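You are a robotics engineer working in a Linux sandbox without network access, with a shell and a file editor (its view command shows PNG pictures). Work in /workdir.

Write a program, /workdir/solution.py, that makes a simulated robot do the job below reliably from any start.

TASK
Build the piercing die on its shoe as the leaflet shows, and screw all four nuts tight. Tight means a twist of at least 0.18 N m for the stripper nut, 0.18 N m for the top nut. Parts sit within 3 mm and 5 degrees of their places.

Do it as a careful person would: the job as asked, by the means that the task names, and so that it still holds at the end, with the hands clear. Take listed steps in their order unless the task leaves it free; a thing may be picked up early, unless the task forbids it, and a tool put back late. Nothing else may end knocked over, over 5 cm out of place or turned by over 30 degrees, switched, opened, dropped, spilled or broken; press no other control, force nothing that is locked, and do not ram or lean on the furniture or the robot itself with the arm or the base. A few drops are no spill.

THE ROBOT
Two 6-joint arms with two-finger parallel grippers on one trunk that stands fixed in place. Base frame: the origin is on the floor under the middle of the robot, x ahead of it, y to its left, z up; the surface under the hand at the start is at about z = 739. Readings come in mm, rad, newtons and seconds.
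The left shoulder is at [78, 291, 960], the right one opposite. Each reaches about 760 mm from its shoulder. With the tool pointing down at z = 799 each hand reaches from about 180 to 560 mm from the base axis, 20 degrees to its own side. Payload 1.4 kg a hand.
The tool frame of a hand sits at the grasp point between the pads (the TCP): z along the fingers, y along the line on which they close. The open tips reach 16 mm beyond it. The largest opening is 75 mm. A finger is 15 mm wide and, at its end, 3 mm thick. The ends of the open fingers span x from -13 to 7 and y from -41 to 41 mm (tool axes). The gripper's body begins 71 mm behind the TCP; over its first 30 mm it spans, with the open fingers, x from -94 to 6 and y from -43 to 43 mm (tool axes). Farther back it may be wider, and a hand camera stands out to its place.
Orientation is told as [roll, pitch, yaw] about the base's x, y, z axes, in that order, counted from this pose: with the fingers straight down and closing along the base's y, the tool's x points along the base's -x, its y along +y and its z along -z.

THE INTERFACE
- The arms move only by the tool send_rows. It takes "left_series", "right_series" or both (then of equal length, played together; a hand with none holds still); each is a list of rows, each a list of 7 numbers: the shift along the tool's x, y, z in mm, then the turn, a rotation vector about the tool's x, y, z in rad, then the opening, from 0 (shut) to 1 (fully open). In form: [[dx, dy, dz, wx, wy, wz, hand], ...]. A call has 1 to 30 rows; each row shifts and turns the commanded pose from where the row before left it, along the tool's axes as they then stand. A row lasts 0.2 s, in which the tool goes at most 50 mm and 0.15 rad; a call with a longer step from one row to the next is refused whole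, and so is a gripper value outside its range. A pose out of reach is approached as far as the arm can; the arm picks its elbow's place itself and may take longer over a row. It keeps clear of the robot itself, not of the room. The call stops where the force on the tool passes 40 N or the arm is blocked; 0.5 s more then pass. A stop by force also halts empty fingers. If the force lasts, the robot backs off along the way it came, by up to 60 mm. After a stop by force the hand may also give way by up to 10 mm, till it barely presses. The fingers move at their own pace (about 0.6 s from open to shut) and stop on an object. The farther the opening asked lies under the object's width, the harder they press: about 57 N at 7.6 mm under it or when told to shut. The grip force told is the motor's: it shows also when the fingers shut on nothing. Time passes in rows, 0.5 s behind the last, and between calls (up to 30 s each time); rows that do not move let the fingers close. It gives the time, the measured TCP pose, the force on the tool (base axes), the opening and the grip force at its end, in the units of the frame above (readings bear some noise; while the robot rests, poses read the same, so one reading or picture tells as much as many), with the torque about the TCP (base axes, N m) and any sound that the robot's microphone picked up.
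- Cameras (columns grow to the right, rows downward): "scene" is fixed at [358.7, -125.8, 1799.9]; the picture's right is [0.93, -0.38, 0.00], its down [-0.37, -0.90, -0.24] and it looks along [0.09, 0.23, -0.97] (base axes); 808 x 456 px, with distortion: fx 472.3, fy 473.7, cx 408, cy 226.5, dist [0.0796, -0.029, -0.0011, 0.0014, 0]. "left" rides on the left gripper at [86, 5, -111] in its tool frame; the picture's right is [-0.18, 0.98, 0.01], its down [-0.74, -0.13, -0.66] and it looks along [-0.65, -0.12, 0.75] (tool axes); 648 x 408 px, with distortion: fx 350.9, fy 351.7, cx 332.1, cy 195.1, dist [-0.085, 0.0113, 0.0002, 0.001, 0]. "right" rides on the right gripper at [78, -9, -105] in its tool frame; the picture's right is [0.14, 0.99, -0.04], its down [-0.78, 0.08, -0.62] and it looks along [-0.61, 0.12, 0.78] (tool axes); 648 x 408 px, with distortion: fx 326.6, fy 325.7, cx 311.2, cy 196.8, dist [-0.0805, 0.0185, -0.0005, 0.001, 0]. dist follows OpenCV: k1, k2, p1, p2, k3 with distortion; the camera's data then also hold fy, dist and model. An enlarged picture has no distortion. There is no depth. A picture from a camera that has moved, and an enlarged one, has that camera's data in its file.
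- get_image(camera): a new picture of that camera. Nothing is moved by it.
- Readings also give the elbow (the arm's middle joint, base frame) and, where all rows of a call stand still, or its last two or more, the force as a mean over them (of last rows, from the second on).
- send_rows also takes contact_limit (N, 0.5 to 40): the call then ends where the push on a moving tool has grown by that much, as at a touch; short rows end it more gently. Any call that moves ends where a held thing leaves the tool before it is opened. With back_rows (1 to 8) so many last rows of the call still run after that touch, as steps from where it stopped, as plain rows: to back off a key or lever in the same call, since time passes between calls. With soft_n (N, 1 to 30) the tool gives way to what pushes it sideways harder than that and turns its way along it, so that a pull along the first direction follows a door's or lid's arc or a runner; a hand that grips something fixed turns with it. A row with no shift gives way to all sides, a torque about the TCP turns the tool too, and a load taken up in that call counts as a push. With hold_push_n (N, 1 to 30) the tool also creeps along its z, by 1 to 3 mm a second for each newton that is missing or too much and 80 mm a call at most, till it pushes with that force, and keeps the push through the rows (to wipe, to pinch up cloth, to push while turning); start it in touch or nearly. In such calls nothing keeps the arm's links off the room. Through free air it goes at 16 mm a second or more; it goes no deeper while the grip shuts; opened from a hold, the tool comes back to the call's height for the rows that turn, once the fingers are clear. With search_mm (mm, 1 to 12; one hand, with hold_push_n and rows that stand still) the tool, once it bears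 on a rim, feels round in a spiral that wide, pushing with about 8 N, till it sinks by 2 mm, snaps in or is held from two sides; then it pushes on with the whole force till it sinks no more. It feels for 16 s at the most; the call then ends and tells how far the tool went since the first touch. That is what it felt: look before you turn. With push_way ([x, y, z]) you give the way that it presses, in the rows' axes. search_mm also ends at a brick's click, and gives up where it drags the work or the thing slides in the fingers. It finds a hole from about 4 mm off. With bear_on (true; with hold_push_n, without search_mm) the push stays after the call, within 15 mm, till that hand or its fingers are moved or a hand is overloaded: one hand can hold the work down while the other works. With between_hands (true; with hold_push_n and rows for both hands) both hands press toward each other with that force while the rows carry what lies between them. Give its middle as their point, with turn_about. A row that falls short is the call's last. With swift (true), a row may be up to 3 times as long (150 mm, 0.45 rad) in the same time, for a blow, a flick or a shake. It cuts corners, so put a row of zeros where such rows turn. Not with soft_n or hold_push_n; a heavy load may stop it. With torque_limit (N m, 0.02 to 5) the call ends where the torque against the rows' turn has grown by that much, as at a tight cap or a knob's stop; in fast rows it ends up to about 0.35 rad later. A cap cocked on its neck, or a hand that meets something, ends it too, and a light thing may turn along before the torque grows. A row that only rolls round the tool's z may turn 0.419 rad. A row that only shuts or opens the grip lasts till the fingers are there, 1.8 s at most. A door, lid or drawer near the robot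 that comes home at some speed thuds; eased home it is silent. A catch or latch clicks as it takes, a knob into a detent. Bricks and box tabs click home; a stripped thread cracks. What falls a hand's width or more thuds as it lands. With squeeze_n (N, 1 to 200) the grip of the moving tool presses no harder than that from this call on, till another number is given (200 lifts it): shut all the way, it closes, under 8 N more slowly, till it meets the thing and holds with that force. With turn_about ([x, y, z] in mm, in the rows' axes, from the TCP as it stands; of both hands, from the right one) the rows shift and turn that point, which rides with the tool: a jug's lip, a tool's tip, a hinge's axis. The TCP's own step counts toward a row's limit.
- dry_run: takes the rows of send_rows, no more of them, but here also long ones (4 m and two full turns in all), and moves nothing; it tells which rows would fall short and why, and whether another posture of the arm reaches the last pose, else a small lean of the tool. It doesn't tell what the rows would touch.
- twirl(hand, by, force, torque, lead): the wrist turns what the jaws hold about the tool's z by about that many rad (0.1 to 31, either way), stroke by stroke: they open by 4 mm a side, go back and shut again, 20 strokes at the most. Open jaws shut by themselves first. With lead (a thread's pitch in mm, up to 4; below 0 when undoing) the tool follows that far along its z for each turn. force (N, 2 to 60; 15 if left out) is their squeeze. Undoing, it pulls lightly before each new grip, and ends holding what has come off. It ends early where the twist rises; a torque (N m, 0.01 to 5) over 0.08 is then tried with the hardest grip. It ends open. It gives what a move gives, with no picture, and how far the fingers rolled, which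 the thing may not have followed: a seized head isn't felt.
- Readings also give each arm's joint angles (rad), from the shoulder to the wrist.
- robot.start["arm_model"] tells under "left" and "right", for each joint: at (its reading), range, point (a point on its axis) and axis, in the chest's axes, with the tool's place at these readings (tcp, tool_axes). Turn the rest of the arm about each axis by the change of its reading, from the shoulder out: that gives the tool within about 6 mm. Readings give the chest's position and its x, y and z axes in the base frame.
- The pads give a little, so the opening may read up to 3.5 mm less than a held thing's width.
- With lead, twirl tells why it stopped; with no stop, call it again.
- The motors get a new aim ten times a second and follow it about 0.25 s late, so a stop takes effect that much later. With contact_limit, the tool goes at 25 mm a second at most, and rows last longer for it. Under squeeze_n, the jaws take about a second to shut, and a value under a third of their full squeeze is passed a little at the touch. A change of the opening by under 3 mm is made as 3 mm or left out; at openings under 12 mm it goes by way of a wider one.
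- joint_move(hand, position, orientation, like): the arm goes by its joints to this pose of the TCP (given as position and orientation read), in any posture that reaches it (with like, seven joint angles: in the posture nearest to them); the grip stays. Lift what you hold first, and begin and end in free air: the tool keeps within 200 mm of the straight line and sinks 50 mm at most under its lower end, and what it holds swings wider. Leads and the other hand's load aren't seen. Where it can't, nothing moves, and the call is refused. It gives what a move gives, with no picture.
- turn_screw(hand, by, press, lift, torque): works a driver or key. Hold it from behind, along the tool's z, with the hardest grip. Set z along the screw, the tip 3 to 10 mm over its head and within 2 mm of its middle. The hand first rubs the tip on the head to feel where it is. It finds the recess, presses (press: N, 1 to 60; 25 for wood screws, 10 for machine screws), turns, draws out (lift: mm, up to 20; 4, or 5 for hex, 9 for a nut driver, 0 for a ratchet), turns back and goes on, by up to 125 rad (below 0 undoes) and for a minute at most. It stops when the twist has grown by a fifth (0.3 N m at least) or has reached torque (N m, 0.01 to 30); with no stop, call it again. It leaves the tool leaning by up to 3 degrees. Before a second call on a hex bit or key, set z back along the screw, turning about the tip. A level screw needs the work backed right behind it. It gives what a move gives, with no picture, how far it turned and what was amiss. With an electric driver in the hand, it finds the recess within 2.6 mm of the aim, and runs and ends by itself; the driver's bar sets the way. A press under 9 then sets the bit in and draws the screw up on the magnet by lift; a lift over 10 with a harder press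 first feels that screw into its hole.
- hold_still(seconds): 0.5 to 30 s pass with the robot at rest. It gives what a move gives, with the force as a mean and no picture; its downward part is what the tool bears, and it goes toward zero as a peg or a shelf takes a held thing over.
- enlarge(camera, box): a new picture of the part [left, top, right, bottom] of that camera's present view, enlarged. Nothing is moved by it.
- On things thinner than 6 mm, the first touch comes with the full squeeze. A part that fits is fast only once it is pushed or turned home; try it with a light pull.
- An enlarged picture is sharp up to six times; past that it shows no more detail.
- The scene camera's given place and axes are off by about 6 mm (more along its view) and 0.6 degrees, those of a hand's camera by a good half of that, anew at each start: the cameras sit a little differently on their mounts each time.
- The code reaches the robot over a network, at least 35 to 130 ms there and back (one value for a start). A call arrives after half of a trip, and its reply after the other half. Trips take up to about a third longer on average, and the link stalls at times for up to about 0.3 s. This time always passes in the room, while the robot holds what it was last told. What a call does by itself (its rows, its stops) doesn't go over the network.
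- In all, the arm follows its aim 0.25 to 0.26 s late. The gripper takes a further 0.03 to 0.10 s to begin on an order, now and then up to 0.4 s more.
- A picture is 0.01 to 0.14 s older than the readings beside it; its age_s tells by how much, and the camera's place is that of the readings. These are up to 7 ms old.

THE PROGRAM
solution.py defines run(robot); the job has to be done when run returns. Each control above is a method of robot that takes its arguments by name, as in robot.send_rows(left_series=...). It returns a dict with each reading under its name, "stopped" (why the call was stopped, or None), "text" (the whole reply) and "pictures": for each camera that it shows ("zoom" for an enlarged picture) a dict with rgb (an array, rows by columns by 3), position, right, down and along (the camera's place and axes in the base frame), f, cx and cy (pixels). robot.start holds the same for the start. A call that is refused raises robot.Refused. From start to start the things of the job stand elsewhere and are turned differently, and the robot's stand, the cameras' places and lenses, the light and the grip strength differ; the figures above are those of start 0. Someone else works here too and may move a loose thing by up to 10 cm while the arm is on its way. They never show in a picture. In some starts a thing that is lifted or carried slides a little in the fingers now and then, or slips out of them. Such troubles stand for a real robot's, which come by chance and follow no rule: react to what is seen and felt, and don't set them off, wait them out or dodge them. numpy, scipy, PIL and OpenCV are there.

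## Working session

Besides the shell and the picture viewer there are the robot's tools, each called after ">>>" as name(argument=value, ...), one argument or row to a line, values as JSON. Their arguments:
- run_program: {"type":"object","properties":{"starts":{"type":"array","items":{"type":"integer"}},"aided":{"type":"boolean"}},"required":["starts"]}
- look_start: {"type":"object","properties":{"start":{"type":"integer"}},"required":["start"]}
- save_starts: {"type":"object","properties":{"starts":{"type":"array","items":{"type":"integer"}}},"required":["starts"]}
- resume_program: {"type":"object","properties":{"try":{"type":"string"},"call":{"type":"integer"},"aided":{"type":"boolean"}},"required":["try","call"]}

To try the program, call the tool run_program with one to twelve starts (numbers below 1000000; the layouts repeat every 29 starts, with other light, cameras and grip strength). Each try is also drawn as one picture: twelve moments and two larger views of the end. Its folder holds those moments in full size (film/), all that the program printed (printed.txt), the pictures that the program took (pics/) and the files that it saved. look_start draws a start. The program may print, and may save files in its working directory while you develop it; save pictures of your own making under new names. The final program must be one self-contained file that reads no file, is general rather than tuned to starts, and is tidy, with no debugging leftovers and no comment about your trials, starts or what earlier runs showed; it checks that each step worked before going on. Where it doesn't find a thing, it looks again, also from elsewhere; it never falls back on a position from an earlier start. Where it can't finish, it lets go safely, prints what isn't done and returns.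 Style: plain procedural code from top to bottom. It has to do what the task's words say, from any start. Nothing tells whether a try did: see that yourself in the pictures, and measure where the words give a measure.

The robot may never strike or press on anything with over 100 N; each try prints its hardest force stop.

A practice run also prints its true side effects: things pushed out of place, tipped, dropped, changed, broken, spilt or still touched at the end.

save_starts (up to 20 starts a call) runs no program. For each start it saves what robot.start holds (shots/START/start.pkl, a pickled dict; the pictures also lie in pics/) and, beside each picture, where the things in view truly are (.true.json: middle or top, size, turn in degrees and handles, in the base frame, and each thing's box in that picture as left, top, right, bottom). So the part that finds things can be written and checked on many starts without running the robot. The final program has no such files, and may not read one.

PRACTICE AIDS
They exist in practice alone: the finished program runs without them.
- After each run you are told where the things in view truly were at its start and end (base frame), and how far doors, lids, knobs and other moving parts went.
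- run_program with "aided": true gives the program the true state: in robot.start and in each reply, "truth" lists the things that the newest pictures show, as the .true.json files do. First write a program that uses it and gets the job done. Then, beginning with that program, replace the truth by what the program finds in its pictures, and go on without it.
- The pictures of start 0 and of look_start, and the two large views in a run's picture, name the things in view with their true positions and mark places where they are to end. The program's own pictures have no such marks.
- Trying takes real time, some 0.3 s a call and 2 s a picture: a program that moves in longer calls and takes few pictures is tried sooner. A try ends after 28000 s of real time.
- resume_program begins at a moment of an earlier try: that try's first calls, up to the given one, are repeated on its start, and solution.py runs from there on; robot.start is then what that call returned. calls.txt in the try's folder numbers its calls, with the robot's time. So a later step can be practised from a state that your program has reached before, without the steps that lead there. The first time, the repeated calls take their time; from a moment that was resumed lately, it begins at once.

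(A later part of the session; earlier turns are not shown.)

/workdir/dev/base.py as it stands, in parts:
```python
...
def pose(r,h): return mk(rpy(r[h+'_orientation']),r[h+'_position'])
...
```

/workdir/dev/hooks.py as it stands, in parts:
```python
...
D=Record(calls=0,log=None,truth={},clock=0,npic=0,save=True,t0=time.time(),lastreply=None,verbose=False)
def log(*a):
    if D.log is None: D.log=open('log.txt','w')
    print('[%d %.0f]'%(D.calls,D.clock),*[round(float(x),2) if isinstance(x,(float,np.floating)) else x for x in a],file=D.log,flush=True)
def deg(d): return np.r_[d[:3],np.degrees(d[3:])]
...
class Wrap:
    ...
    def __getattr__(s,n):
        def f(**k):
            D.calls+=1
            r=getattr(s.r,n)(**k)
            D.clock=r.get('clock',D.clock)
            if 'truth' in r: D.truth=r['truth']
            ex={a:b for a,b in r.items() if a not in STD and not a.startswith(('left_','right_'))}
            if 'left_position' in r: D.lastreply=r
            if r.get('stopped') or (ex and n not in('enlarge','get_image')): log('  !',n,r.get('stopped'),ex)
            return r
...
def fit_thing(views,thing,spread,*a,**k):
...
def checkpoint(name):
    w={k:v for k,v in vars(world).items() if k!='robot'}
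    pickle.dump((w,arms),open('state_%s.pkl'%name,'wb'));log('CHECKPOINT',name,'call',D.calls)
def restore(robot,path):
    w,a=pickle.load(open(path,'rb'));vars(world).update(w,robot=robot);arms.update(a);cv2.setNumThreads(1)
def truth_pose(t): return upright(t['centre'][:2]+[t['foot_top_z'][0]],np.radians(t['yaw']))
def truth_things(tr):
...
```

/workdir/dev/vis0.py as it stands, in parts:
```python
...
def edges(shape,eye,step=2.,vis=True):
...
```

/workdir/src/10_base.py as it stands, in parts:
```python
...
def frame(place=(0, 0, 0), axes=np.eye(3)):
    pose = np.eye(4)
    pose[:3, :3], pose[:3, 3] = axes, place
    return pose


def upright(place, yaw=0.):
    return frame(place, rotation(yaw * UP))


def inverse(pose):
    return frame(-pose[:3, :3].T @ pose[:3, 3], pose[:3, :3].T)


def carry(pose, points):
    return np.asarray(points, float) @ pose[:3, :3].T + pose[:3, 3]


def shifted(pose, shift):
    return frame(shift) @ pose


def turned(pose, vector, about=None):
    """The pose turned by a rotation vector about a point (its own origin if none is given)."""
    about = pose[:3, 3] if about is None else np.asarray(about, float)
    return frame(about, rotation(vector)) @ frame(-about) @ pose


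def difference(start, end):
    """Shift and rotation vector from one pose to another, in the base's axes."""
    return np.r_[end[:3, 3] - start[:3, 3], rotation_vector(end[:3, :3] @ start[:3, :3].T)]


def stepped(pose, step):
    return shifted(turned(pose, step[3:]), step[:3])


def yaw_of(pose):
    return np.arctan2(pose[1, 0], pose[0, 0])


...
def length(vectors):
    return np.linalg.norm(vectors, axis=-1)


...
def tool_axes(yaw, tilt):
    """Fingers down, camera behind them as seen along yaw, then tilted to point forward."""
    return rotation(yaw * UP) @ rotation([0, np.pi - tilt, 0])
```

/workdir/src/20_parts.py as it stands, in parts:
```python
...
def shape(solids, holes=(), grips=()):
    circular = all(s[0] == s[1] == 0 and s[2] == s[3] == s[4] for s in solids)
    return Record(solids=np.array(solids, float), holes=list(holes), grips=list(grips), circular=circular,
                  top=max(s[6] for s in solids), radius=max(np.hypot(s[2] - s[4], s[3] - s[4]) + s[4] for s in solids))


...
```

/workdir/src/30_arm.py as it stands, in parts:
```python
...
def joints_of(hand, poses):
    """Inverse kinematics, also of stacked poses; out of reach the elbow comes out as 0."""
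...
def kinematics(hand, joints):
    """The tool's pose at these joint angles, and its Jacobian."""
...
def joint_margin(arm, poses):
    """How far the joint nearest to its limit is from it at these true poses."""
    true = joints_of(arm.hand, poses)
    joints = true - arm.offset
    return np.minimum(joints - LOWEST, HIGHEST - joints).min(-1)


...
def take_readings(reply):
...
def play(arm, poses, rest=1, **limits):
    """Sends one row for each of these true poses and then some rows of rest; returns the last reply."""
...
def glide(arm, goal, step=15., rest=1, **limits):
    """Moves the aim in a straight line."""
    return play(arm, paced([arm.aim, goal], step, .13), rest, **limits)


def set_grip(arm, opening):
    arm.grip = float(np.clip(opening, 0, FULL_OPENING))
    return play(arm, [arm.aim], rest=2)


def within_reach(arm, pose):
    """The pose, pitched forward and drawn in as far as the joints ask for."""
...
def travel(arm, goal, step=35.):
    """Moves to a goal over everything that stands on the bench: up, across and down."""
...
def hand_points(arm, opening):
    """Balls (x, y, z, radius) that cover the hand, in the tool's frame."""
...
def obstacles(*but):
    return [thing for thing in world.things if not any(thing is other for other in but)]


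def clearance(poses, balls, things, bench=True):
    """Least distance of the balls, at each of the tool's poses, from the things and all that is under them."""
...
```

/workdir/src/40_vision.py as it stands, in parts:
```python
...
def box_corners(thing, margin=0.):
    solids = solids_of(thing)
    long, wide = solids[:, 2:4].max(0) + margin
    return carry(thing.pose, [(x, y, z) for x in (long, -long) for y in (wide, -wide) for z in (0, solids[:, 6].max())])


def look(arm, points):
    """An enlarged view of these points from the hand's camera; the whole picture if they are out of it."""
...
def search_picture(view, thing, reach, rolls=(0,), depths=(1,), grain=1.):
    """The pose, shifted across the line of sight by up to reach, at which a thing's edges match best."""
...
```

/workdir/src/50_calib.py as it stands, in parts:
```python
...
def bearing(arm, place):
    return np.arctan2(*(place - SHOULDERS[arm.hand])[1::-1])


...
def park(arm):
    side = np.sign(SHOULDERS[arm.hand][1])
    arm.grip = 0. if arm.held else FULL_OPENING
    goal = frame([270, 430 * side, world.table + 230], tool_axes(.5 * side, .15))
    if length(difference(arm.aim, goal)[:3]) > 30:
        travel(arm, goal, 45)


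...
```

```bash
cd /workdir && sed -i "s/if a not in STD and not a.startswith(('left_','right_'))/if a not in STD and not a.startswith(('left_','right_')) and 'joints allow' not in a/" dev/hooks.py; grep -v -e "joints allow" -e "   fit" -e '! dry' runs/011_start4/log.txt | cut -c1-250;  grep -e fingers -e "shoe err" -e "end cpu" runs/011_start7/log.txt
cat > dev/sh.py <<'E'
import sys,cv2,numpy as np
# usage: sh.py cols run id id run id ...
cols=int(sys.argv[1]);ims=[]
for a in sys.argv[2:]:
    if 'start' in a: run=a;continue
    for i in (range(int(a.split('-')[0]),int(a.split('-')[1])+1) if '-' in a else [int(a)]):
        im=cv2.imread(f'/workdir/runs/{run}/dbg/{i:04d}.jpg');W,H=(648,408) if cols<4 else (486,306)
        s=min(W/im.shape[1],H/im.shape[0]);im=cv2.resize(im,None,fx=s,fy=s,interpolation=cv2.INTER_AREA)[:H,:W]
        ims.append(np.pad(im,((0,H-im.shape[0]),(0,W-im.shape[1]),(0,0))))
while len(ims)%cols: ims.append(ims[0]*0)
cv2.imwrite('/workdir/tmp/a.png',np.vstack([np.hstack(ims[i:i+cols]) for i in range(0,len(ims),cols)]))
E
python3 dev/sh.py 3 011_start4 14 15 30 011_start7 14 31 32
```

```text
[34 44] fingers left [14, 15, 16] 0.77 [-0.75 -0.39 -4.64] [0.04 0.03 0.1 ]
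[35 47] left [-0.    0.17  0.65  1.63  1.71 -0.28] [ 0.4  -0.12  5.85  0.02 -0.35  0.09] shoe err [-8.11  3.17 -2.34  0.    0.   -0.29] 168.71 [169.0, 65.0, 48.0] cpu 1.25
[67 84] fingers right [30, 31, 32] 0.66 [-1.48  0.22 -0.98] [0.04 0.04 0.11]
[68 88] right [ 2.89  0.12  0.95 -4.78 -1.64  0.22] [ 3.78 -1.85  1.63 -0.27  0.21 -0.02] shoe err [ 1.15 14.98 -7.49  0.    0.    1.99] 169.34 [169.0, 65.0, 48.0] cpu 2.5
[68 88] CHECKPOINT cal call 68
[69 88] 2 0.35 every row is in reach
[70 88] 2 0.3 every row is in reach
[71 88] 2 0.25 every row is in reach
[72 88] 2 0.2 every row is in reach
[73 88] 2 0.15 every row is in reach
[74 88] 2 0.1 every row is in reach
[75 88] 2 0.05 every row is in reach
[76 88] 3 1.44 every row is in reach
[77 88] 3 1.46 every row is in reach
[78 88] 3 1.48 every row is in reach
[79 88] 3 1.5 every row is in reach
[80 88] 3 1.52 every row is in reach
[81 88] 3 1.53 every row is in reach
[82 88] 5 1.95 every row is in reach
[83 88] 5 2.0 every row is in reach
[84 88] 5 2.02 every row is in reach
[85 88] 5 2.04 every row is in reach
[86 88] 5 2.06 every row is in reach
[86 88] end cpu 2.51 wall 79.16
[34 42] fingers left [14, 15, 16] 0.6 [ 0.39 -0.56  2.28] [0.04 0.04 0.11]
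[35 45] left [-0.    0.59  0.15  3.84  0.99  0.11] [ 1.41  2.09 -1.47  0.17 -0.06  0.06] shoe err [-15.65  -1.66  -2.83   0.     0.     0.19] 163.98 [164.0, 63.0, 46.0] cpu 1.28
[67 81] fingers right [30, 31, 32] 0.69 [-0.39  0.09  1.01] [0.04 0.04 0.11]
[68 85] right [ 0.49  0.7  -0.    2.99 -0.88  0.55] [ 0.37  0.68 -2.95  0.26  0.17 -0.04] shoe err [-11.92   3.97  -3.35   0.     0.     0.96] 164.44 [164.0, 63.0, 46.0] cpu 2.52
[86 85] end cpu 2.53 wall 75.31
```

View /workdir/tmp/a.png

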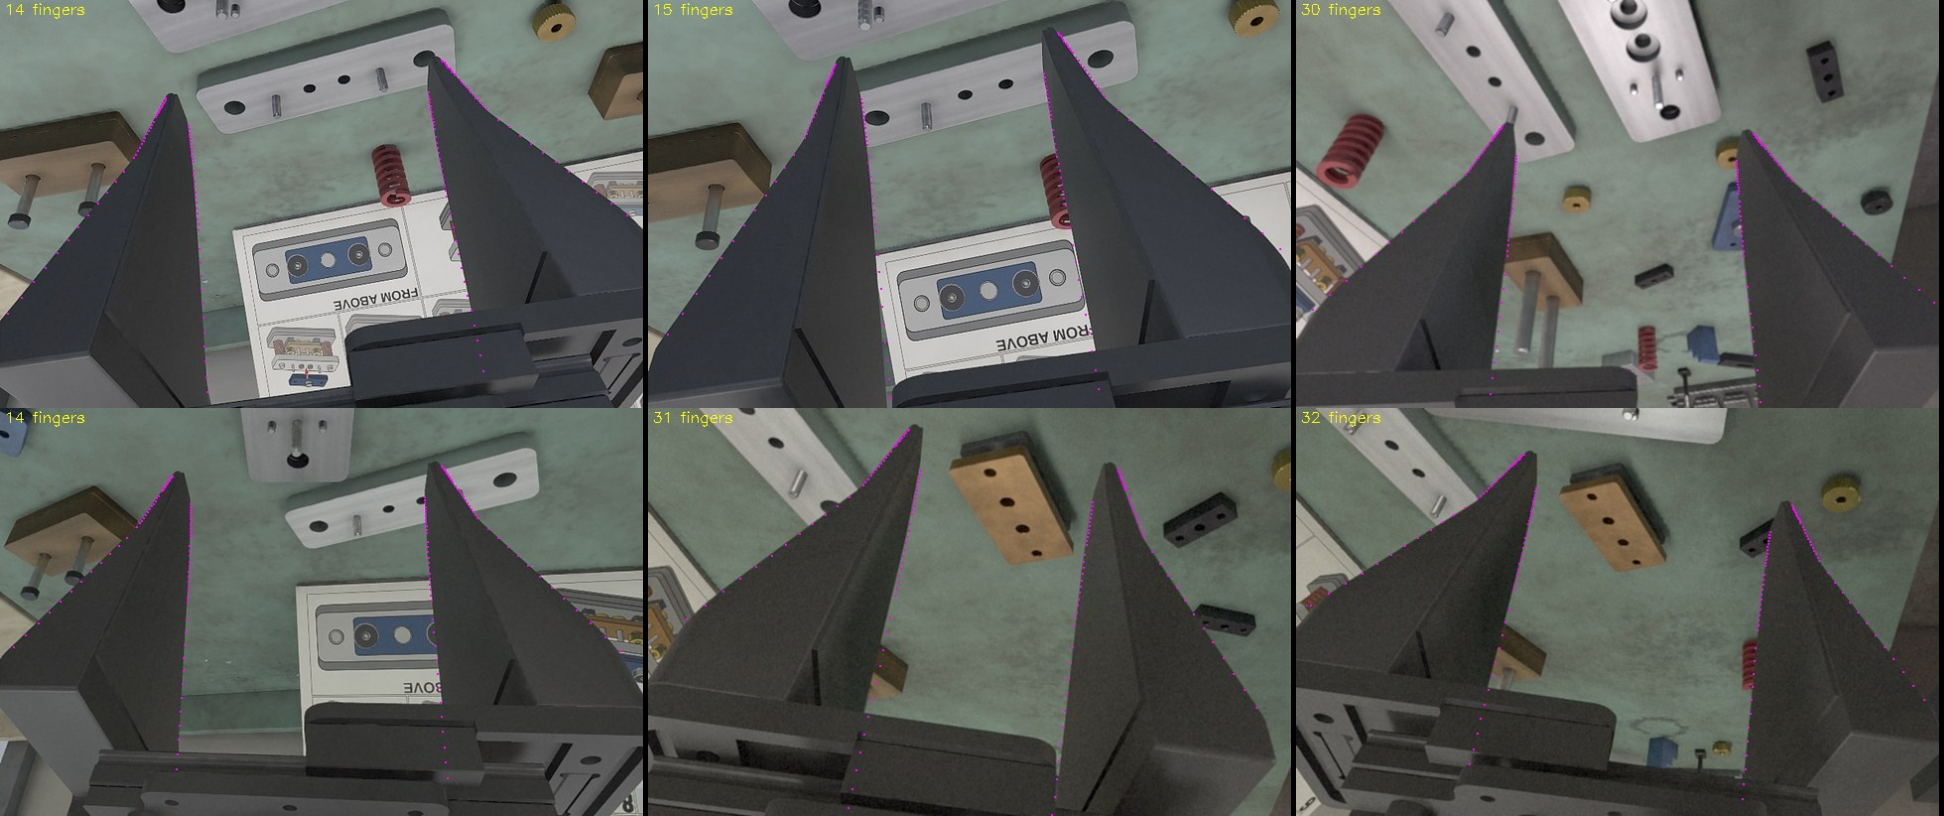

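```bash
cd /workdir && cat > solution.py <<'E'
SRC='/workdir/src'
exec(open('/workdir/dev/hooks.py').read())
@guarded
def run(robot):
    restore(robot,'/workdir/runs/011_start4/state_cal.pkl');take_readings(robot.start)
    shoe=world.shoe
    arm=arms['left']
    P=carry(shoe.pose,[0,0,90]);travel(arm,frame(P,tool_axes(bearing(arm,P)-.8,.2)))
    q0=joints_of('left',arm.aim)
    for j in range(6):
        out=[]
        for i in list(range(1,11))+list(range(9,-11,-1))+list(range(-9,1)):
            q=q0.copy();q[j]+=i*(.001 if j==0 else .002)
            play(arm,[kinematics('left',q)[0]],rest=0);out.append((joints_of('left',arm.pose)-q0)[j]*1000)
        log(j,' '.join('%.0f'%a for a in out))
    for arm in arms.values():
        arm.grip=20
        for tilt in (0,.35):
            P=carry(shoe.pose,[60*(1 if arm.hand=='left' else -1),0,22*world.scale])
            yaw=yaw_of(shoe.pose)+(np.pi if arm.hand=='left' else 0);A=tool_axes(yaw,tilt)
            G=frame(P-A@TIP,A);travel(arm,shifted(G,12*UP))
            for dz in (6,4,2,0,-2,-4,-6,-8,-10):
                glide(arm,shifted(G,dz*UP),rest=2)
                s='';
                if dz in(4,-4,-10):
                    f=fit_thing([look(arm,box_corners(shoe,5))],shoe,[3,3,3,.01,.01,.01],(5,2.5,1.2,.8))
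                    s=(carry(inverse(f.pose)@arm.pose,[[-4,0,16],[5,0,16]])[:,2]-22*world.scale)
                log(arm.hand,tilt,dz,deg(difference(G,arm.pose)),arm.force,s)
        park(arm)
E
```

```text
(no output)
```

>>> resume_program(
  try="011_start4",
  call=68,
  aided=true,
)

```text
start 4: the program ran to its end; ended at 345 s after 295 calls; force stops 0; side effects: none; picture: runs/012_start4/film.png
truly, at the start (base frame, mm): die shoe middle [427.0, 42.0, 755.0], turned 96.0 degrees; stripper plate middle [328.0, -196.0, 750.0], turned 60.0 degrees; punch plate middle [523.0, 45.0, 748.0], turned 94.0 degrees; backing plate middle [384.0, 267.0, 741.0], turned -107.0 degrees; die button middle [444.0, -175.0, 739.0], turned 21.0 degrees; strip guide middle [314.0, 115.0, 737.0], turned 12.0 degrees; guide pillar middle [586.0, 318.0, 784.0], turned 145.0 degrees; die spring middle [526.0, 491.0, 756.0], turned 158.0 degrees; headed punch middle [545.0, -127.0, 768.0], turned -109.0 degrees; die button middle [406.0, -117.0, 739.0], turned -174.0 degrees; strip guide middle [484.0, 347.0, 737.0], turned -67.0 degrees; guide pillar middle [585.0, 265.0, 784.0], turned 51.0 degrees; die spring middle [634.0, 78.0, 756.0], turned 178.0 degrees; headed punch middle [544.0, -176.0, 768.0], turned -78.0 degrees; stripper nut middle [517.0, 193.0, 738.0], turned 101.0 degrees; top nut middle [262.0, 275.0, 738.0], turned -151.0 degrees
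truly, at the end (base frame, mm): die shoe middle [427.0, 42.0, 755.0], turned 96.0 degrees; stripper plate middle [328.0, -196.0, 750.0], turned 60.0 degrees; punch plate middle [523.0, 45.0, 748.0], turned 94.0 degrees; backing plate middle [384.0, 267.0, 741.0], turned -107.0 degrees; die button middle [444.0, -175.0, 739.0], turned 21.0 degrees; strip guide middle [314.0, 115.0, 737.0], turned 12.0 degrees; guide pillar middle [586.0, 318.0, 784.0], turned 145.0 degrees; die spring middle [526.0, 491.0, 756.0], turned 158.0 degrees; headed punch middle [545.0, -127.0, 768.0], turned -109.0 degrees; die button middle [406.0, -117.0, 739.0], turned -174.0 degrees; strip guide middle [484.0, 347.0, 737.0], turned -67.0 degrees; guide pillar middle [585.0, 265.0, 784.0], turned 51.0 degrees; die spring middle [634.0, 78.0, 756.0], turned 178.0 degrees; headed punch middle [544.0, -176.0, 768.0], turned -78.0 degrees; stripper nut middle [517.0, 193.0, 738.0], turned 101.0 degrees; top nut middle [262.0, 275.0, 738.0], turned -151.0 degrees
```

```bash
cd /workdir && cat $(ls -d runs/*/ | tail -1)log.txt | cut -c1-220
```

```text
[41 124] 0 -2 0 1 3 5 7 5 5 7 9 9 9 9 6 6 5 5 3 3 4 1 0 -1 -2 -4 -4 -5 -5 -7 -7 -8 -7 -6 -4 -4 -4 -5 -2 -3 -3
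[81 156] 1 1 0 7 7 7 7 8 7 13 16 16 16 14 15 16 13 9 10 8 9 5 5 5 2 1 -0 -2 -15 -14 -14 -18 -18 -18 -17 -15 -15 -13 -12 -2 -3
[121 188] 2 0 3 5 9 16 16 11 18 23 31 28 20 18 10 14 14 5 5 -9 -9 -5 1 -4 -17 -21 -22 -17 -21 -30 -32 -32 -30 -23 -21 -15 -8 -9 -0 1 -5
[161 219] 3 2 1 3 4 6 11 14 15 15 15 22 23 23 24 16 13 15 14 15 9 6 6 6 2 2 2 4 -4 -6 -21 -21 -20 -20 -22 -21 -11 -11 -11 -10 -3
[201 251] 4 5 5 5 5 5 7 7 7 7 12 15 15 15 13 13 12 12 12 12 5 5 5 5 5 1 1 -3 -3 -6 -9 -9 -9 -7 -9 -7 -8 -8 -8 -8 -7
[241 282] 5 3 3 1 2 2 5 4 4 2 9 12 11 11 12 12 11 11 10 10 10 8 7 7 -1 -2 -1 -1 -1 -11 -13 -14 -13 -12 -12 -12 -12 -11 -11 -12 -12
[243 285] left 0 6 [-1.95 -2.02  7.97 -0.17  0.46  0.2 ] [-1.41  0.41  0.92] 
[245 286]    fit [1] shoe share 0.68 297 d [-2.54  3.34  0.37  0.21  0.04  0.05]
[245 286] left 0 4 [-1.67 -2.39  5.48 -0.17  0.46  0.2 ] [-1.47  0.85  0.95] [4.94 4.89]
[246 288] left 0 2 [-1.1  -2.55  3.56 -0.27  0.33  0.21] [-0.39  0.06  1.  ] 
[247 289] left 0 0 [-0.9  -1.44  1.78 -0.27  0.34  0.21] [-0.42 -0.15  0.9 ] 
[248 290] left 0 -2 [-1.   -1.53  1.28 -0.27  0.34  0.21] [-0.8  -0.27  3.46] 
[250 291]    fit [2] shoe share 0.7 279 d [-2.79  3.97 -0.6   0.25  0.05  0.17]
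[250 291] left 0 -4 [-1.13 -0.92  0.61 -0.07  0.19  0.27] [ 0.04 -3.18 11.25] [1.   0.95]
[251 292] left 0 -6 [-1.15 -0.72  0.31 -0.07  0.19  0.27] [-0.13 -3.98 13.42] 
[252 294] left 0 -8 [-0.87 -0.61 -0.19 -0.07  0.19  0.27] [-2.55 -3.21 14.93] 
[254 295]    fit [3] shoe share 0.32 285 d [-2.35 -1.4  -4.53  1.19  0.74  0.19]
[254 295] left 0 -10 [-0.86 -0.62 -0.56  0.02  0.32  0.26] [-3.79 -1.98 16.84] [2.73 2.54]
[256 298] left 0.35 6 [ 0.3   2.16  8.27  0.5  -0.05  0.66] [-0.1   0.22  1.05] 
[258 299]    fit [4] shoe share 0.66 296 d [-4.36  1.04  0.27 -0.04  0.19 -0.13]
[258 299] left 0.35 4 [-0.24  2.36  6.29  0.51 -0.15  0.65] [ 0.06 -0.02  1.51] [7.69 4.68]
[259 300] left 0.35 2 [-0.75  1.78  4.02  0.5  -0.05  0.66] [-0.58  0.14  1.32] 
[260 302] left 0.35 0 [-0.8   2.48  3.14  0.55 -0.05  0.72] [-0.85  0.8   5.4 ] 
[261 303] left 0.35 -2 [-0.91  2.38  2.65  0.55  0.01  0.7 ] [-3.27  2.07 10.26] 
[263 304]    fit [5] shoe share 0.22 306 d [-1.73 -6.22 -5.04 -1.16 -0.19  0.56]
[263 304] left 0.35 -4 [-1.58  1.88  2.26  0.6   0.01  0.58] [-0.7   1.74 14.22] [10.21  7.39]
[264 305] left 0.35 -6 [-1.42  2.16  1.57  0.46  0.21  0.62] [-2.54  3.02 19.54] 
[265 306] left 0.35 -8 [-1.52  2.16  1.37  0.46  0.21  0.62] [-3.59  3.76 22.07] 
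[267 308]    fit [6] shoe share 0.13 297 d [-1.2   2.06 -1.16 -0.48  0.53 -1.01]
[267 308] left 0.35 -10 [-1.34  2.27  0.7   0.54  0.49  0.62] [-4.79  3.74 26.47] [3.86 0.92]
[270 318] right 0 6 [-1.73  1.75  7.62  0.2   0.18 -0.75] [-0.22 -0.27  0.88] 
[272 319]    fit [7] shoe share 0.57 273 d [-0.62 -1.24 -1.7  -0.18  0.13 -0.04]
[272 319] right 0 4 [-1.53  1.11  4.41  0.13  0.23 -0.75] [-1.96 -1.55  1.39] [5.98 5.93]
[273 320] right 0 2 [-1.21  0.59  3.26  0.25  0.13 -0.75] [-1.03 -0.28  1.13] 
[274 322] right 0 0 [-0.88 -0.34  1.58  0.25  0.13 -0.75] [-0.27  0.21  0.94] 
[275 323] right 0 -2 [-1.06 -0.76  0.1   0.1   0.34 -0.75] [-3.76 -2.52  2.04] 
[277 324]    fit [8] shoe share 0.59 261 d [-0.18 -1.86 -2.14  0.06  0.25 -0.15]
[277 324] right 0 -4 [-1.16 -0.87 -0.09  0.1   0.34 -0.75] [-1.42 -0.31  2.87] [2.15 2.14]
[278 325] right 0 -6 [-1.17 -0.76 -0.71 -0.01  0.32 -0.76] [-0.27  2.29  9.03] 
[279 326] right 0 -8 [-1.07 -0.65 -1.04 -0.09  0.43 -0.64] [-4.64 -1.32  9.81] 
[281 328]    fit [9] shoe share 0.59 260 d [-0.36 -2.14 -3.29  0.14  0.29 -0.16]
[281 328] right 0 -10 [-1.18 -0.75 -1.25 -0.2   0.41 -0.65] [-4.35 -0.53 11.04] [2.19 2.24]
[283 331] right 0.35 6 [ 1.91 -1.4   8.41 -0.3  -0.21 -0.73] [-0.21  0.26  1.15] 
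[285 332]    fit [10] shoe share 0.55 308 d [-1.79 -0.88 -2.04 -0.02  0.46 -0.12]
[285 332] right 0.35 4 [ 1.69 -1.53  6.12 -0.3  -0.21 -0.73] [-0.16  0.08  1.41] [9.9  6.86]
[286 333] right 0.35 2 [ 1.25 -1.57  3.34 -0.3  -0.21 -0.73] [-0.39  0.28  1.24] 
[287 334] right 0.35 0 [ 1.35 -1.67  1.95 -0.3  -0.21 -0.73] [-0.2   0.04  1.24] 
[288 336] right 0.35 -2 [ 1.26 -1.92  1.21 -0.05  0.04 -0.74] [0.57 0.06 7.13] 
[290 337]    fit [11] shoe share 0.54 293 d [-2.6  -0.23 -2.83 -0.09  0.64  0.06]
[290 337] right 0.35 -4 [ 0.62 -1.43  0.71 -0.05  0.04 -0.63] [ 0.39 -0.85 10.43] [5.28 2.19]
[291 338] right 0.35 -6 [ 0.31 -1.25  0.28  0.05  0.15 -0.58] [ 0.98 -0.25 13.26] 
[292 339] right 0.35 -8 [ 0.18 -0.85  0.17  0.05  0.21 -0.67] [-2.65 -2.59 14.06] 
[294 340]    fit [12] shoe share 0.55 298 d [-3.75  0.36 -4.08 -0.18  0.59  0.11]
[294 340] right 0.35 -10 [-0.13 -0.67 -0.35  0.15  0.33 -0.62] [-2.74 -2.56 18.07] [5.42 2.29]
[295 345] end cpu 1.14 wall 241.84
```

```bash
cd /workdir && cat > src/60_plan.py <<'E'

# ---------------------------------------------------------- choosing grasps

TILTS = np.radians(np.arange(-10, 46, 5))
YAWS = np.radians(np.arange(0, 360, 10))


def grasp_frames(grip, yaws=None):
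    """The tool's poses in a part's frame for one of its grips, by yaw and tilt."""
    x, y, height, _, closing = grip
    if yaws is None:
        yaws = YAWS if closing is None else [closing, closing + np.pi]
    tilted = np.array([frame(axes=tool_axes(0, tilt)) @ frame(-TIP - [6 * np.sin(tilt), 0, 0]) for tilt in TILTS])
    return np.array([upright(np.array([x, y, height]) * world.scale, yaw) for yaw in yaws])[:, None] @ tilted


def pose_costs(arm, poses, opening, rise, things, soft=3.):
    """How awkward each pose is, and the same one higher by rise; infinite where it cannot be taken."""
    margin = np.minimum(joint_margin(arm, poses), joint_margin(arm, frame(rise * UP) @ poses))
    room, far_room = np.zeros(margin.shape), np.zeros(margin.shape)
    usable = margin > .02
    if usable.any():
        balls = hand_points(arm, opening)
        room[usable] = clearance(poses[usable], balls[balls[:, 3] == 0], things, bench=False)
        far_room[usable] = clearance(poses[usable], balls[balls[:, 3] > 0], things)
    costs = 6 * np.exp(-margin / .08) + 8 * np.exp(-room / soft) + 6 * np.exp(-far_room / 6)
    return np.where((room > .5) & (far_room > 0), costs, np.inf)


def best_grasp(thing, goal, rise_out, rise_in, hands=HANDS):
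    """The hand and grasp with which a thing is best taken from where it is to its goal, or None."""
    best = None
    others = obstacles(thing)
    for grip in thing.shape.grips:
        frames = grasp_frames(grip)
        count, width = len(frames), grip[3] * world.scale
        for hand in hands:
            arm = arms[hand]
            wide = min(FULL_OPENING, width + 18)
            taking = pose_costs(arm, thing.pose @ frames, wide, rise_out, world.things)
            giving = pose_costs(arm, goal @ frames, width + 6, rise_in, others, 2.)
            total = taking[:, None] + giving[None] + 6 * (TILTS - .1) ** 2
            if not thing.shape.circular:
                total[np.subtract.outer(np.arange(count), np.arange(count)) % (count // 2) > 0] = np.inf
            take, give, tilt = np.unravel_index(total.argmin(), total.shape)
            if total.min() < (best.cost if best else np.inf):
                best = Record(cost=total.min(), arm=arm, frame=frames[take, tilt], width=width, opening=wide, tilt=TILTS[tilt],
                              height=grip[2] * world.scale, goal=goal @ frames[give, tilt] @ inverse(frames[take, tilt]))
    return best

E
cat > src/70_handle.py <<'E'

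# --------------------------------------------------------- handling parts

def steer(arm, goal, tolerance=1.5, tries=3, step=15.):
    """Brings the tool itself, not only its aim, to a goal nearby."""
    for _ in range(tries):
        miss = difference(arm.pose, goal)
        if length(miss[:3]) < tolerance and length(miss[3:]) < .01 * tolerance:
            break
        glide(arm, stepped(arm.aim, miss), step)


def measure(arm, thing, spread, reach=8.):
    """Looks for a thing near its expected pose and fits its edges."""
    view = look(arm, box_corners(thing, reach + 2))
    start = search_picture(view, thing, reach, grain=.5 if thing.shape.radius < 30 else .8)
    return fit_thing([view], thing, spread, start=start)


def level(pose):
    return upright(pose[:3, 3], yaw_of(pose))


def locate(arm, thing, reach=8.):
    """Measures a thing that stands on the bench or on the die; tells whether it was seen."""
    found = measure(arm, thing, [reach, reach, 3, 1e-4, 1e-4, 1e-4 if thing.shape.circular else .1], reach)
    if found.share > .35:
        thing.pose = level(found.pose)
    return found.share > .35


def pick(thing, grasp, rise):
    arm = grasp.arm
    over = thing.shape.top * world.scale - grasp.height
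    arm.grip = grasp.opening
    travel(arm, within_reach(arm, shifted(thing.pose @ grasp.frame, (over + 30) * UP)))
    locate(arm, thing, 22)
    for height in (over + 5, 0):
        steer(arm, shifted(thing.pose @ grasp.frame, height * UP), 2)
        locate(arm, thing, 5)
    steer(arm, thing.pose @ grasp.frame, 1.2)
    hold = inverse(arm.pose) @ thing.pose
    set_grip(arm, 0)
    arm.held, arm.hold = thing, between_pads(thing, hold, grasp)
    glide(arm, shifted(arm.aim, rise * UP), 8)
    check_hold(arm)


def between_pads(thing, hold, grasp):
    """A part's pose in the tool's frame once the pads have closed on it and lined it up."""
    point = carry(grasp.frame, TIP)
    normal = hold[:3, :3] @ grasp.frame[:3, 1]
    hold = turned(hold, np.cross(normal, [0, 1, 0]), carry(hold, point))
    return shifted(hold, [0, -carry(hold, point)[1], 0])


def check_hold(arm):
    thing = arm.held
    thing.pose = arm.pose @ arm.hold
    found = measure(arm, thing, [1, 1, 1, .01, .01, 1e-4 if thing.shape.circular else .01], 4)
    arm.hold = inverse(arm.pose) @ found.pose
    thing.pose = found.pose
    return found

E
cat > tmp/exp.py <<'E'
def goal_of(x,z,ref=None): return (ref or world.shoe).pose@frame(np.array([x,0,z])*world.scale)
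def hover(thing,x,zend,zentry,rise_out=15,n=3,off=(0,0),ref=None):
    k=world.scale;ref=ref or world.shoe
    g=best_grasp(thing,goal_of(x,zend,ref),rise_out+10,(zentry-zend)*k+12);arm=g.arm
    log('GRASP',thing.kind,arm.hand,g.cost,np.degrees(g.tilt),g.width)
    park(arms['left' if arm.hand=='right' else 'right'])
    rel=inverse(ref.pose)@g.goal
    pick(thing,g,rise_out);log('opening',arm.opening,'force',arm.force,'hold err',deg(difference(inverse(g.frame),arm.hold)))
    E=lambda dz:shifted(ref.pose@rel,np.r_[off,(zentry-zend)*k+dz])
    travel(arm,E(12)@inverse(arm.hold))
    for i in range(n):
        f=measure(arm,ref,[4,4,3,.006,.006,.01],8)
        if f.share>.35 and f.count>40: ref.pose=f.pose
        if i==0: check_hold(arm)
        log(' miss',deg(difference(E(3),thing.pose)))
        if i<n-1: steer(arm,E(3)@inverse(arm.hold),.7)
    return arm,g,E
def search(arm,E,n=8,mm=3):
    way=(arm.pose[:3,:3].T@-UP).tolist()
    r=play(arm,[arm.aim],rest=1,hold_push_n=n,search_mm=mm,push_way=way);log('SEARCH',deg(difference(E(0),arm.held.pose)),arm.force,r['text'][:400].replace('\n',' | '))
    arm.aim=arm.pose
def release(arm,g,up=40):
    thing=arm.held
    arm.held=None;set_grip(arm,g.width+7);log('released',deg(difference(arm.aim,arm.pose)));glide(arm,within_reach(arm,shifted(arm.aim,up*UP)))
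    thing.pose=level(thing.pose)
def verify(arm,thing,ref=None):
    ref=ref or world.shoe
    f=measure(arm,ref,[4,4,3,.006,.006,.01],8);ref.pose=f.pose
    f=measure(arm,thing,[3,3,5,.01,.01,.01],8);thing.pose=f.pose
    log('RESULT',thing.kind,(inverse(ref.pose)@thing.pose)[:3,3]/world.scale,[(t['name'],t['centre'],t['foot_top_z'],t.get('tilt')) for t in D.truth if t['name'] in(thing.kind,'die shoe')])
def of(kind): return [t for t in world.things if t.kind==kind]
E
cat > solution.py <<'E'
SRC='/workdir/src'
exec(open('/workdir/dev/hooks.py').read());exec(open('/workdir/tmp/exp.py').read())
@guarded
def run(robot):
    restore(robot,'/workdir/runs/011_start4/state_cal.pkl');take_readings(robot.start)
    G=world.shoe.pose@inverse(upright([427,42,731],np.radians(96)))
    for t in world.things[1:]: t.pose=G@t.pose
    for kind,xs,zend,zentry in(('die button',(12,-12),15,22),('strip guide',(36,-36),22,48.3),('stripper plate',(0,),33,48.3)):
        for t,x in zip(of(kind),xs):
            arm,g,E=hover(t,x,zend,zentry);search(arm,E);check_hold(arm);release(arm,g);verify(arm,t)
            checkpoint(kind[:7]+str(x))
E
```

```text
(no output)
```

>>> resume_program(
  try="011_start4",
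  call=68,
  aided=true,
)

```text
start 4: the program ran to its end; ended at 307 s after 146 calls; force stops 0; side effects: none; picture: runs/013_start4/film.png
truly, at the start (base frame, mm): die shoe middle [427.0, 42.0, 755.0], turned 96.0 degrees; stripper plate middle [328.0, -196.0, 750.0], turned 60.0 degrees; punch plate middle [523.0, 45.0, 748.0], turned 94.0 degrees; backing plate middle [384.0, 267.0, 741.0], turned -107.0 degrees; die button middle [444.0, -175.0, 739.0], turned 21.0 degrees; strip guide middle [314.0, 115.0, 737.0], turned 12.0 degrees; guide pillar middle [586.0, 318.0, 784.0], turned 145.0 degrees; die spring middle [526.0, 491.0, 756.0], turned 158.0 degrees; headed punch middle [545.0, -127.0, 768.0], turned -109.0 degrees; die button middle [406.0, -117.0, 739.0], turned -174.0 degrees; strip guide middle [484.0, 347.0, 737.0], turned -67.0 degrees; guide pillar middle [585.0, 265.0, 784.0], turned 51.0 degrees; die spring middle [634.0, 78.0, 756.0], turned 178.0 degrees; headed punch middle [544.0, -176.0, 768.0], turned -78.0 degrees; stripper nut middle [517.0, 193.0, 738.0], turned 101.0 degrees; top nut middle [262.0, 275.0, 738.0], turned -151.0 degrees
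truly, at the end (base frame, mm): die shoe middle [427.0, 42.0, 755.0], turned 96.0 degrees; stripper plate middle [427.0, 42.0, 773.0], turned 96.0 degrees; punch plate middle [523.0, 45.0, 748.0], turned 94.0 degrees; backing plate middle [384.0, 267.0, 741.0], turned -107.0 degrees; die button middle [427.0, 52.0, 758.0], turned -144.0 degrees; strip guide middle [424.0, 77.0, 758.0], turned -84.0 degrees; guide pillar middle [586.0, 318.0, 784.0], turned 145.0 degrees; die spring middle [526.0, 491.0, 756.0], turned 158.0 degrees; headed punch middle [545.0, -127.0, 768.0], turned -109.0 degrees; die button middle [431.0, 30.0, 758.0], turned 178.0 degrees; strip guide middle [431.0, 7.0, 758.0], turned -84.0 degrees; guide pillar middle [585.0, 265.0, 784.0], turned 51.0 degrees; die spring middle [634.0, 78.0, 756.0], turned 178.0 degrees; headed punch middle [544.0, -176.0, 768.0], turned -78.0 degrees; stripper nut middle [517.0, 193.0, 738.0], turned 101.0 degrees; top nut middle [262.0, 275.0, 738.0], turned -151.0 degrees
```

```bash
cd /workdir && cat $(ls -d runs/*/ | tail -1)log.txt | cut -c1-520
```

```text
[0 0] GRASP die button right 5.54 0.0 19.49
[2 93]    fit [1] die button share 0.82 101 d [-0.37 -1.25 -1.33  0.    0.    0.  ]
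[5 96]    fit [2] die button share 0.87 102 d [-0.27  0.23  0.02  0.    0.    0.  ]
[7 98]    fit [3] die button share 0.87 102 d [-0.21 -0.34 -0.3   0.    0.    0.  ]
[13 104]    fit [4] die button share 0.91 63 d [-0.32  0.27  0.28  0.45  0.2  -0.  ]
[13 104] opening 18.3 force [ 1.7 -0.6 -0.9] hold err [ 0.03  0.25 -0.37 -0.1  -0.58 -0.  ]
[15 110]    fit [5] shoe share 0.78 289 d [-2.52  1.89 -1.79 -0.22  0.27  0.37]
[16 110]    fit [6] die button share 0.77 64 d [ 0.42  0.28  0.08  0.22 -0.23 -0.  ]
[16 110]  miss [ 3.52 -1.77 12.49  0.4  -0.61 -0.1 ]
[20 114]    fit [7] shoe share 0.75 257 d [-0.22  0.32  0.94  0.15  0.08  0.08]
[20 114]  miss [ 0.99 -0.26 -2.24 -0.25 -0.17 -0.22]
[24 117]    fit [8] shoe share 0.76 256 d [ 2.17 -1.49  0.11 -0.01 -0.01 -0.25]
[24 117]  miss [-1.4   2.18  0.98  0.17 -0.08 -0.01]
[25 135]   ! send_rows None {'the right tool went since the first touch': [0.3, -0.1, -0.1]}
[25 135] SEARCH [-2.39  2.71 -2.24  2.64  0.28  0.15] [ 0.32 -1.06  8.56] clock: 134.6 | left_position: [282.3, 432.6, 962.3] | left_orientation: [-0.019, -0.195, 0.512] | left_contact_force: [1.5, 1.5, 1.1] | left_mean force: [1.71, 1.01, 0.63] | left_ft_torque: [0.04, -0.02, 0.01] | left_opening: 75.0 | left_finger_force: 0.0 | left_joint angles: [-0.55, -0.061, 0.0, 1.939, 1.068, 1.543, -0.038] | left_elbow: [62.9, 302.1, 1224.0] | right_position: [428.0, 46.0, 771.8] | right_orientation:
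[26 135]    fit [9] die button share 0.76 48 d [-0.35 -0.63 -0.5   0.16 -0.06 -0.  ]
[27 136] released [ 0.1  -3.38 -4.3  -1.29 -0.49 -0.02]
[29 138]    fit [10] shoe share 0.77 306 d [-1.26  0.58  0.67 -0.13 -0.14  0.24]
[30 138]    fit [11] die button share 0.35 72 d [ 4.37 -5.67 -4.1   0.55  0.24 -0.  ]
[30 138] RESULT die button [ 7.33 -2.37 14.4 ] [('die shoe', [427.0, 42.0, 755.0], [731.0, 779.0], 0), ('die button', [426.0, 54.0, 760.0], [749.0, 771.0], 15), ('die button', [406.0, -117.0, 739.0], [731.0, 747.0], 0)]
[30 138] CHECKPOINT die but12 call 30
[30 138] GRASP die button right 5.54 0.0 19.49
[32 141]    fit [12] die button share 0.63 102 d [-0.73 -2.26 -2.85  0.    0.    0.  ]
[36 144]    fit [13] die button share 0.75 102 d [-1.8   2.67  1.61  0.    0.    0.  ]
[39 147]    fit [14] die button share 0.76 102 d [ 0.27  0.14 -0.85  0.    0.    0.  ]
[43 151]    fit [15] die button share 0.79 64 d [ 0.87 -0.65  0.27 -0.48 -0.49  0.  ]
[43 151] opening 18.3 force [ 1.2 -0.1 -2.5] hold err [-1.    0.29 -0.53 -0.09 -0.86  0.  ]
[45 153]    fit [16] shoe share 0.78 263 d [ 1.49 -2.26 -1.94 -0.13  0.18 -0.43]
[46 153]    fit [17] die button share 0.79 64 d [ 0.38  0.24 -0.3   0.05 -0.39  0.01]
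[46 153]  miss [-5.31 -2.24  8.24 -1.34 -0.47  1.52]
[50 157]    fit [18] shoe share 0.78 255 d [-0.4   0.98  0.47  0.18  0.11  0.09]
[50 157]  miss [ 4.22  2.51  1.23  0.14 -0.61 -0.18]
[54 160]    fit [19] shoe share 0.76 272 d [-1.31  0.15  0.57 -0.08 -0.19  0.28]
[54 160]  miss [ 1.72  0.66 -0.29  0.09  0.09 -0.43]
[55 178]   ! send_rows None {'the right tool went since the first touch': [-0.2, -0.6, 0.1]}
[55 178] SEARCH [-0.05 -1.91 -2.39  0.73  3.77  0.2 ] [-1.78 -0.89  8.69] clock: 177.7 | left_position: [282.3, 432.6, 962.3] | left_orientation: [-0.021, -0.195, 0.512] | left_contact_force: [1.7, 0.5, 0.2] | left_mean force: [1.73, 0.9, 0.59] | left_ft_torque: [0.03, -0.03, 0.03] | left_opening: 75.0 | left_finger_force: 0.1 | left_joint angles: [-0.55, -0.061, 0.0, 1.939, 1.07, 1.543, -0.038] | left_elbow: [62.9, 302.1, 1224.0] | right_position: [431.8, 19.7, 773.1] | right_orientation: [
[56 178]    fit [20] die button share 0.91 49 d [-0.26 -0.09  0.41 -0.22 -0.02  0.02]
[57 179] released [ 6.15 -2.3  -4.16 -0.74 -1.56 -0.11]
[59 181]    fit [21] shoe share 0.74 260 d [ 2.07 -0.01  0.33 -0.08 -0.03  0.  ]
[60 181]    fit [22] die button share 0.22 90 d [ 3.52  6.61  5.71 -0.22  0.67 -0.  ]
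[60 181] RESULT die button [-7.6  -1.78 25.47] [('die shoe', [427.0, 42.0, 755.0], [731.0, 779.0], 0), ('die button', [426.0, 54.0, 760.0], [749.0, 771.0], 15), ('die button', [431.0, 30.0, 758.0], [746.0, 770.0], 32)]
[60 181] CHECKPOINT die but-12 call 60
[60 181] GRASP strip guide left 2.65 0.0 43.32
[63 188]    fit [23] strip guide share 0.76 148 d [-4.88  1.32  1.1   0.   -0.   -0.06]
[65 190]    fit [24] strip guide share 0.76 148 d [-1.04 -0.44 -0.18  0.   -0.   -0.37]
[67 191]    fit [25] strip guide share 0.81 148 d [-0.21  0.19  0.1   0.   -0.   -0.11]
[70 194]    fit [26] strip guide share 0.79 110 d [ 1.1   0.05 -0.42 -0.18  0.87  0.02]
[70 194] opening 42.6 force [ 1.3 -0.7 -2.3] hold err [-1.41 -0.21  0.37 -0.03  0.95 -0.02]
[72 198]    fit [27] shoe share 0.7 324 d [-3.74  0.27  0.53  0.15  0.23 -0.43]
[73 198]    fit [28] strip guide share 0.82 111 d [-0.06  0.04  0.11  0.3   0.05 -0.08]
[73 198]  miss [ 4.41 -0.94  9.55  0.31 -0.66  1.05]
[77 202]    fit [29] shoe share 0.65 306 d [ 1.51  0.75  1.24  0.01 -0.23  0.25]
[77 202]  miss [-2.92  0.35 -4.19  0.08  0.57 -0.22]
[81 205]    fit [30] shoe share 0.7 304 d [ 0.76  0.89 -0.01  0.07 -0.13  0.09]
[81 205]  miss [-0.37 -1.27  0.64 -0.3  -0.03 -0.38]
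[82 224]   ! send_rows None {'the left tool went since the first touch': [0.0, 0.2, 0.0]}
[82 224] SEARCH [ -0.49   0.07 -28.62  -0.02   0.1    0.23] [-1.01 -0.27  7.84] clock: 224.3 | left_position: [421.3, 71.7, 768.6] | left_orientation: [0.007, -0.074, -1.457] | left_contact_force: [-4.7, 1.7, 5.6] | left_mean force: [-1.01, -0.27, 7.84] | left_ft_torque: [0.09, -0.12, -0.02] | left_opening: 42.6 | left_finger_force: 58.0 | left_joint angles: [0.62, 0.866, 0.0, 1.44, 0.782, 1.52, -0.834] | left_elbow: [240.1, 172.1, 1131.0] | right_position: [254.9, -424.9, 946.6] | right_orientati
[83 224]    fit [31] strip guide share 0.81 77 d [ 0.19  0.42  0.15  0.33  0.13 -0.01]
[84 226] released [-0.18 -0.31 -0.19  0.04  0.11  0.11]
[86 227]    fit [32] shoe share 0.67 310 d [-0.22  0.22  0.46 -0.    0.16 -0.08]
[87 227]    fit [33] strip guide share 0.81 102 d [ 0.22  0.17  3.32  1.39  0.14 -0.22]
[87 227] RESULT strip guide [36.43 -0.09 22.27] [('die shoe', [427.0, 42.0, 755.0], [731.0, 779.0], 0), ('strip guide', [424.0, 77.0, 758.0], [753.0, 764.0], 0), ('strip guide', [484.0, 347.0, 737.0], [731.0, 742.0], 0)]
[87 227] CHECKPOINT strip g36 call 87
[87 227] GRASP strip guide left 2.59 0.0 43.32
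[89 230]    fit [34] strip guide share 0.82 148 d [-4.16  3.37 -0.3  -0.   -0.   -0.31]
[93 234]    fit [35] strip guide share 0.87 148 d [-0.27 -0.85  0.62 -0.   -0.    0.08]
[97 237]    fit [36] strip guide share 0.85 148 d [-0.16 -0.37 -0.4  -0.   -0.    0.16]
[100 240]    fit [37] strip guide share 0.91 114 d [ 0.05 -0.96 -0.44 -0.52 -0.13  0.3 ]
[100 240] opening 42.6 force [ 2.  -0.5 -1.6] hold err [-1.41 -0.36  0.39  0.1  -0.6  -0.3 ]
[102 244]    fit [38] shoe share 0.59 140 d [ 0.88 -0.6  -1.28 -0.12 -0.3   0.52]
[103 244]    fit [39] strip guide share 0.86 113 d [ 0.32 -0.06 -0.46 -0.1   0.03 -0.02]
[103 244]  miss [ 3.33 -0.68  7.74 -0.75  0.1  -1.21]
[107 248]    fit [40] shoe share 0.53 146 d [-1.15  0.32  0.51 -0.72 -0.25 -0.17]
[107 248]  miss [ 2.68 -1.45 -0.59  0.79  0.01  0.55]
[111 251]    fit [41] shoe share 0.54 144 d [ 0.87 -0.21  0.43 -0.23 -0.17  0.02]
[111 251]  miss [-0.14 -0.35  0.    0.01 -0.04 -0.19]
[112 270]   ! send_rows None {'the left tool went since the first touch': [-0.2, 0.0, 0.2]}
[112 270] SEARCH [  0.15  -1.05 -29.94  -0.25  -0.31  -0.34] [-0.73  0.07  7.84] clock: 270.3 | left_position: [427.6, -0.0, 769.5] | left_orientation: [0.018, -0.066, -1.468] | left_contact_force: [-3.8, 1.2, 7.2] | left_mean force: [-0.73, 0.07, 7.84] | left_ft_torque: [0.05, 0.12, 0.01] | left_opening: 42.6 | left_finger_force: 57.9 | left_joint angles: [0.735, 1.066, 0.0, 1.049, 0.967, 1.539, -0.731] | left_elbow: [246.0, 132.0, 1088.0] | right_position: [254.9, -424.9, 946.6] | right_orientati
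[113 270]    fit [42] strip guide share 0.81 42 d [-0.11 -0.1  -0.02 -0.08 -0.06 -0.02]
[114 272] released [-0.32 -0.01 -0.61 -0.14  0.21  0.11]
[116 274]    fit [43] shoe share 0.77 144 d [ 0.43 -0.03  0.62  0.79  0.31 -0.  ]
[117 274]    fit [44] strip guide share 0.81 100 d [ 0.62  0.8   3.99 -0.16 -0.    0.11]
[117 274] RESULT strip guide [-36.04  -0.1   21.81] [('die shoe', [427.0, 42.0, 755.0], [731.0, 779.0], 0), ('strip guide', [424.0, 77.0, 758.0], [753.0, 764.0], 0), ('strip guide', [431.0, 7.0, 758.0], [753.0, 764.0], 0)]
[117 274] CHECKPOINT strip g-36 call 117
[117 274] GRASP stripper plate right 0.76 15.0 43.32
[121 283]    fit [45] stripper plate share 0.8 152 d [-2.   -0.56 -1.21 -0.    0.    0.82]
[124 285]    fit [46] stripper plate share 0.73 152 d [ 0.12 -1.55  0.01 -0.    0.   -0.19]
[126 287]    fit [47] stripper plate share 0.74 152 d [-0.34 -0.24  0.08 -0.    0.   -0.12]
[129 290]    fit [48] stripper plate share 0.72 133 d [ 0.21 -0.03  0.43 -0.06  0.53 -0.26]
[129 290] opening 42.9 force [-0.4  0.2 -4.3] hold err [ 0.89 -0.2  -0.5  -0.36  0.51  0.36]
[131 293]    fit [49] shoe share 0.71 76 d [-0.95 -1.32 -4.01 -0.17  0.46 -0.11]
[132 293]    fit [50] stripper plate share 0.67 134 d [-0.14 -0.03 -0.17 -0.12  0.08  0.09]
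[132 293]  miss [-2.77  4.24 13.48  0.37 -0.76  0.47]
[136 296]    fit [51] shoe share 0.88 65 d [0.51 0.34 1.65 0.03 0.19 0.01]
[136 296]  miss [-0.52 -0.22 -4.57 -0.2  -0.08  0.1 ]
[140 299]    fit [52] shoe share 0.9 64 d [ 0.35 -1.46 -1.73  0.05  0.07 -0.14]
[140 299]  miss [ 0.08  1.65  5.41  0.14 -0.15  0.18]
[141 304]   ! send_rows stopped in row 2 (right hand): it sank and bears again, or is held from two sides; the commanded pose is now the measured one {'the right tool went since the first touch': [1.5, 0.6, -9.9], 'stopped in row 2 (right hand)': 'it sank and bears again, or is held from two sides; the commanded pose is now the measured one'}
[141 304] SEARCH [-1.94  1.54 -9.29  0.38 -0.17  0.29] [ 0.12 -0.61  4.35] clock: 303.5 | left_position: [284.6, 422.5, 952.2] | left_orientation: [-0.023, -0.187, 0.456] | left_contact_force: [1.1, -0.3, -0.6] | left_mean force: [1.81, 0.86, 0.94] | left_ft_torque: [0.01, 0.02, 0.04] | left_opening: 75.0 | left_finger_force: 0.1 | left_joint angles: [-0.511, -0.061, 0.0, 1.979, 1.038, 1.538, -0.054] | left_elbow: [63.1, 301.9, 1224.0] | right_position: [428.8, 32.1, 778.4] | right_orientatio
[142 304]    fit [53] stripper plate share 0.74 118 d [-0.09 -0.03  0.19  0.41  0.07 -0.1 ]
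[143 305] released [-1.84 -1.61 -1.2  -0.27  0.3  -0.03]
[145 307]    fit [54] shoe share 0.68 125 d [-0.89  2.38  1.93  0.53 -0.3   0.28]
[146 307]    fit [55] stripper plate share 0.85 131 d [ 0.6   0.55  1.13  0.34 -0.07  0.05]
[146 307] RESULT stripper plate [ 0.04  0.41 38.24] [('die shoe', [427.0, 42.0, 755.0], [731.0, 779.0], 0), ('stripper plate', [427.0, 42.0, 773.0], [769.0, 777.0], 0)]
[146 307] CHECKPOINT strippe0 call 146
[146 307] end cpu 2.85 wall 433.81
```

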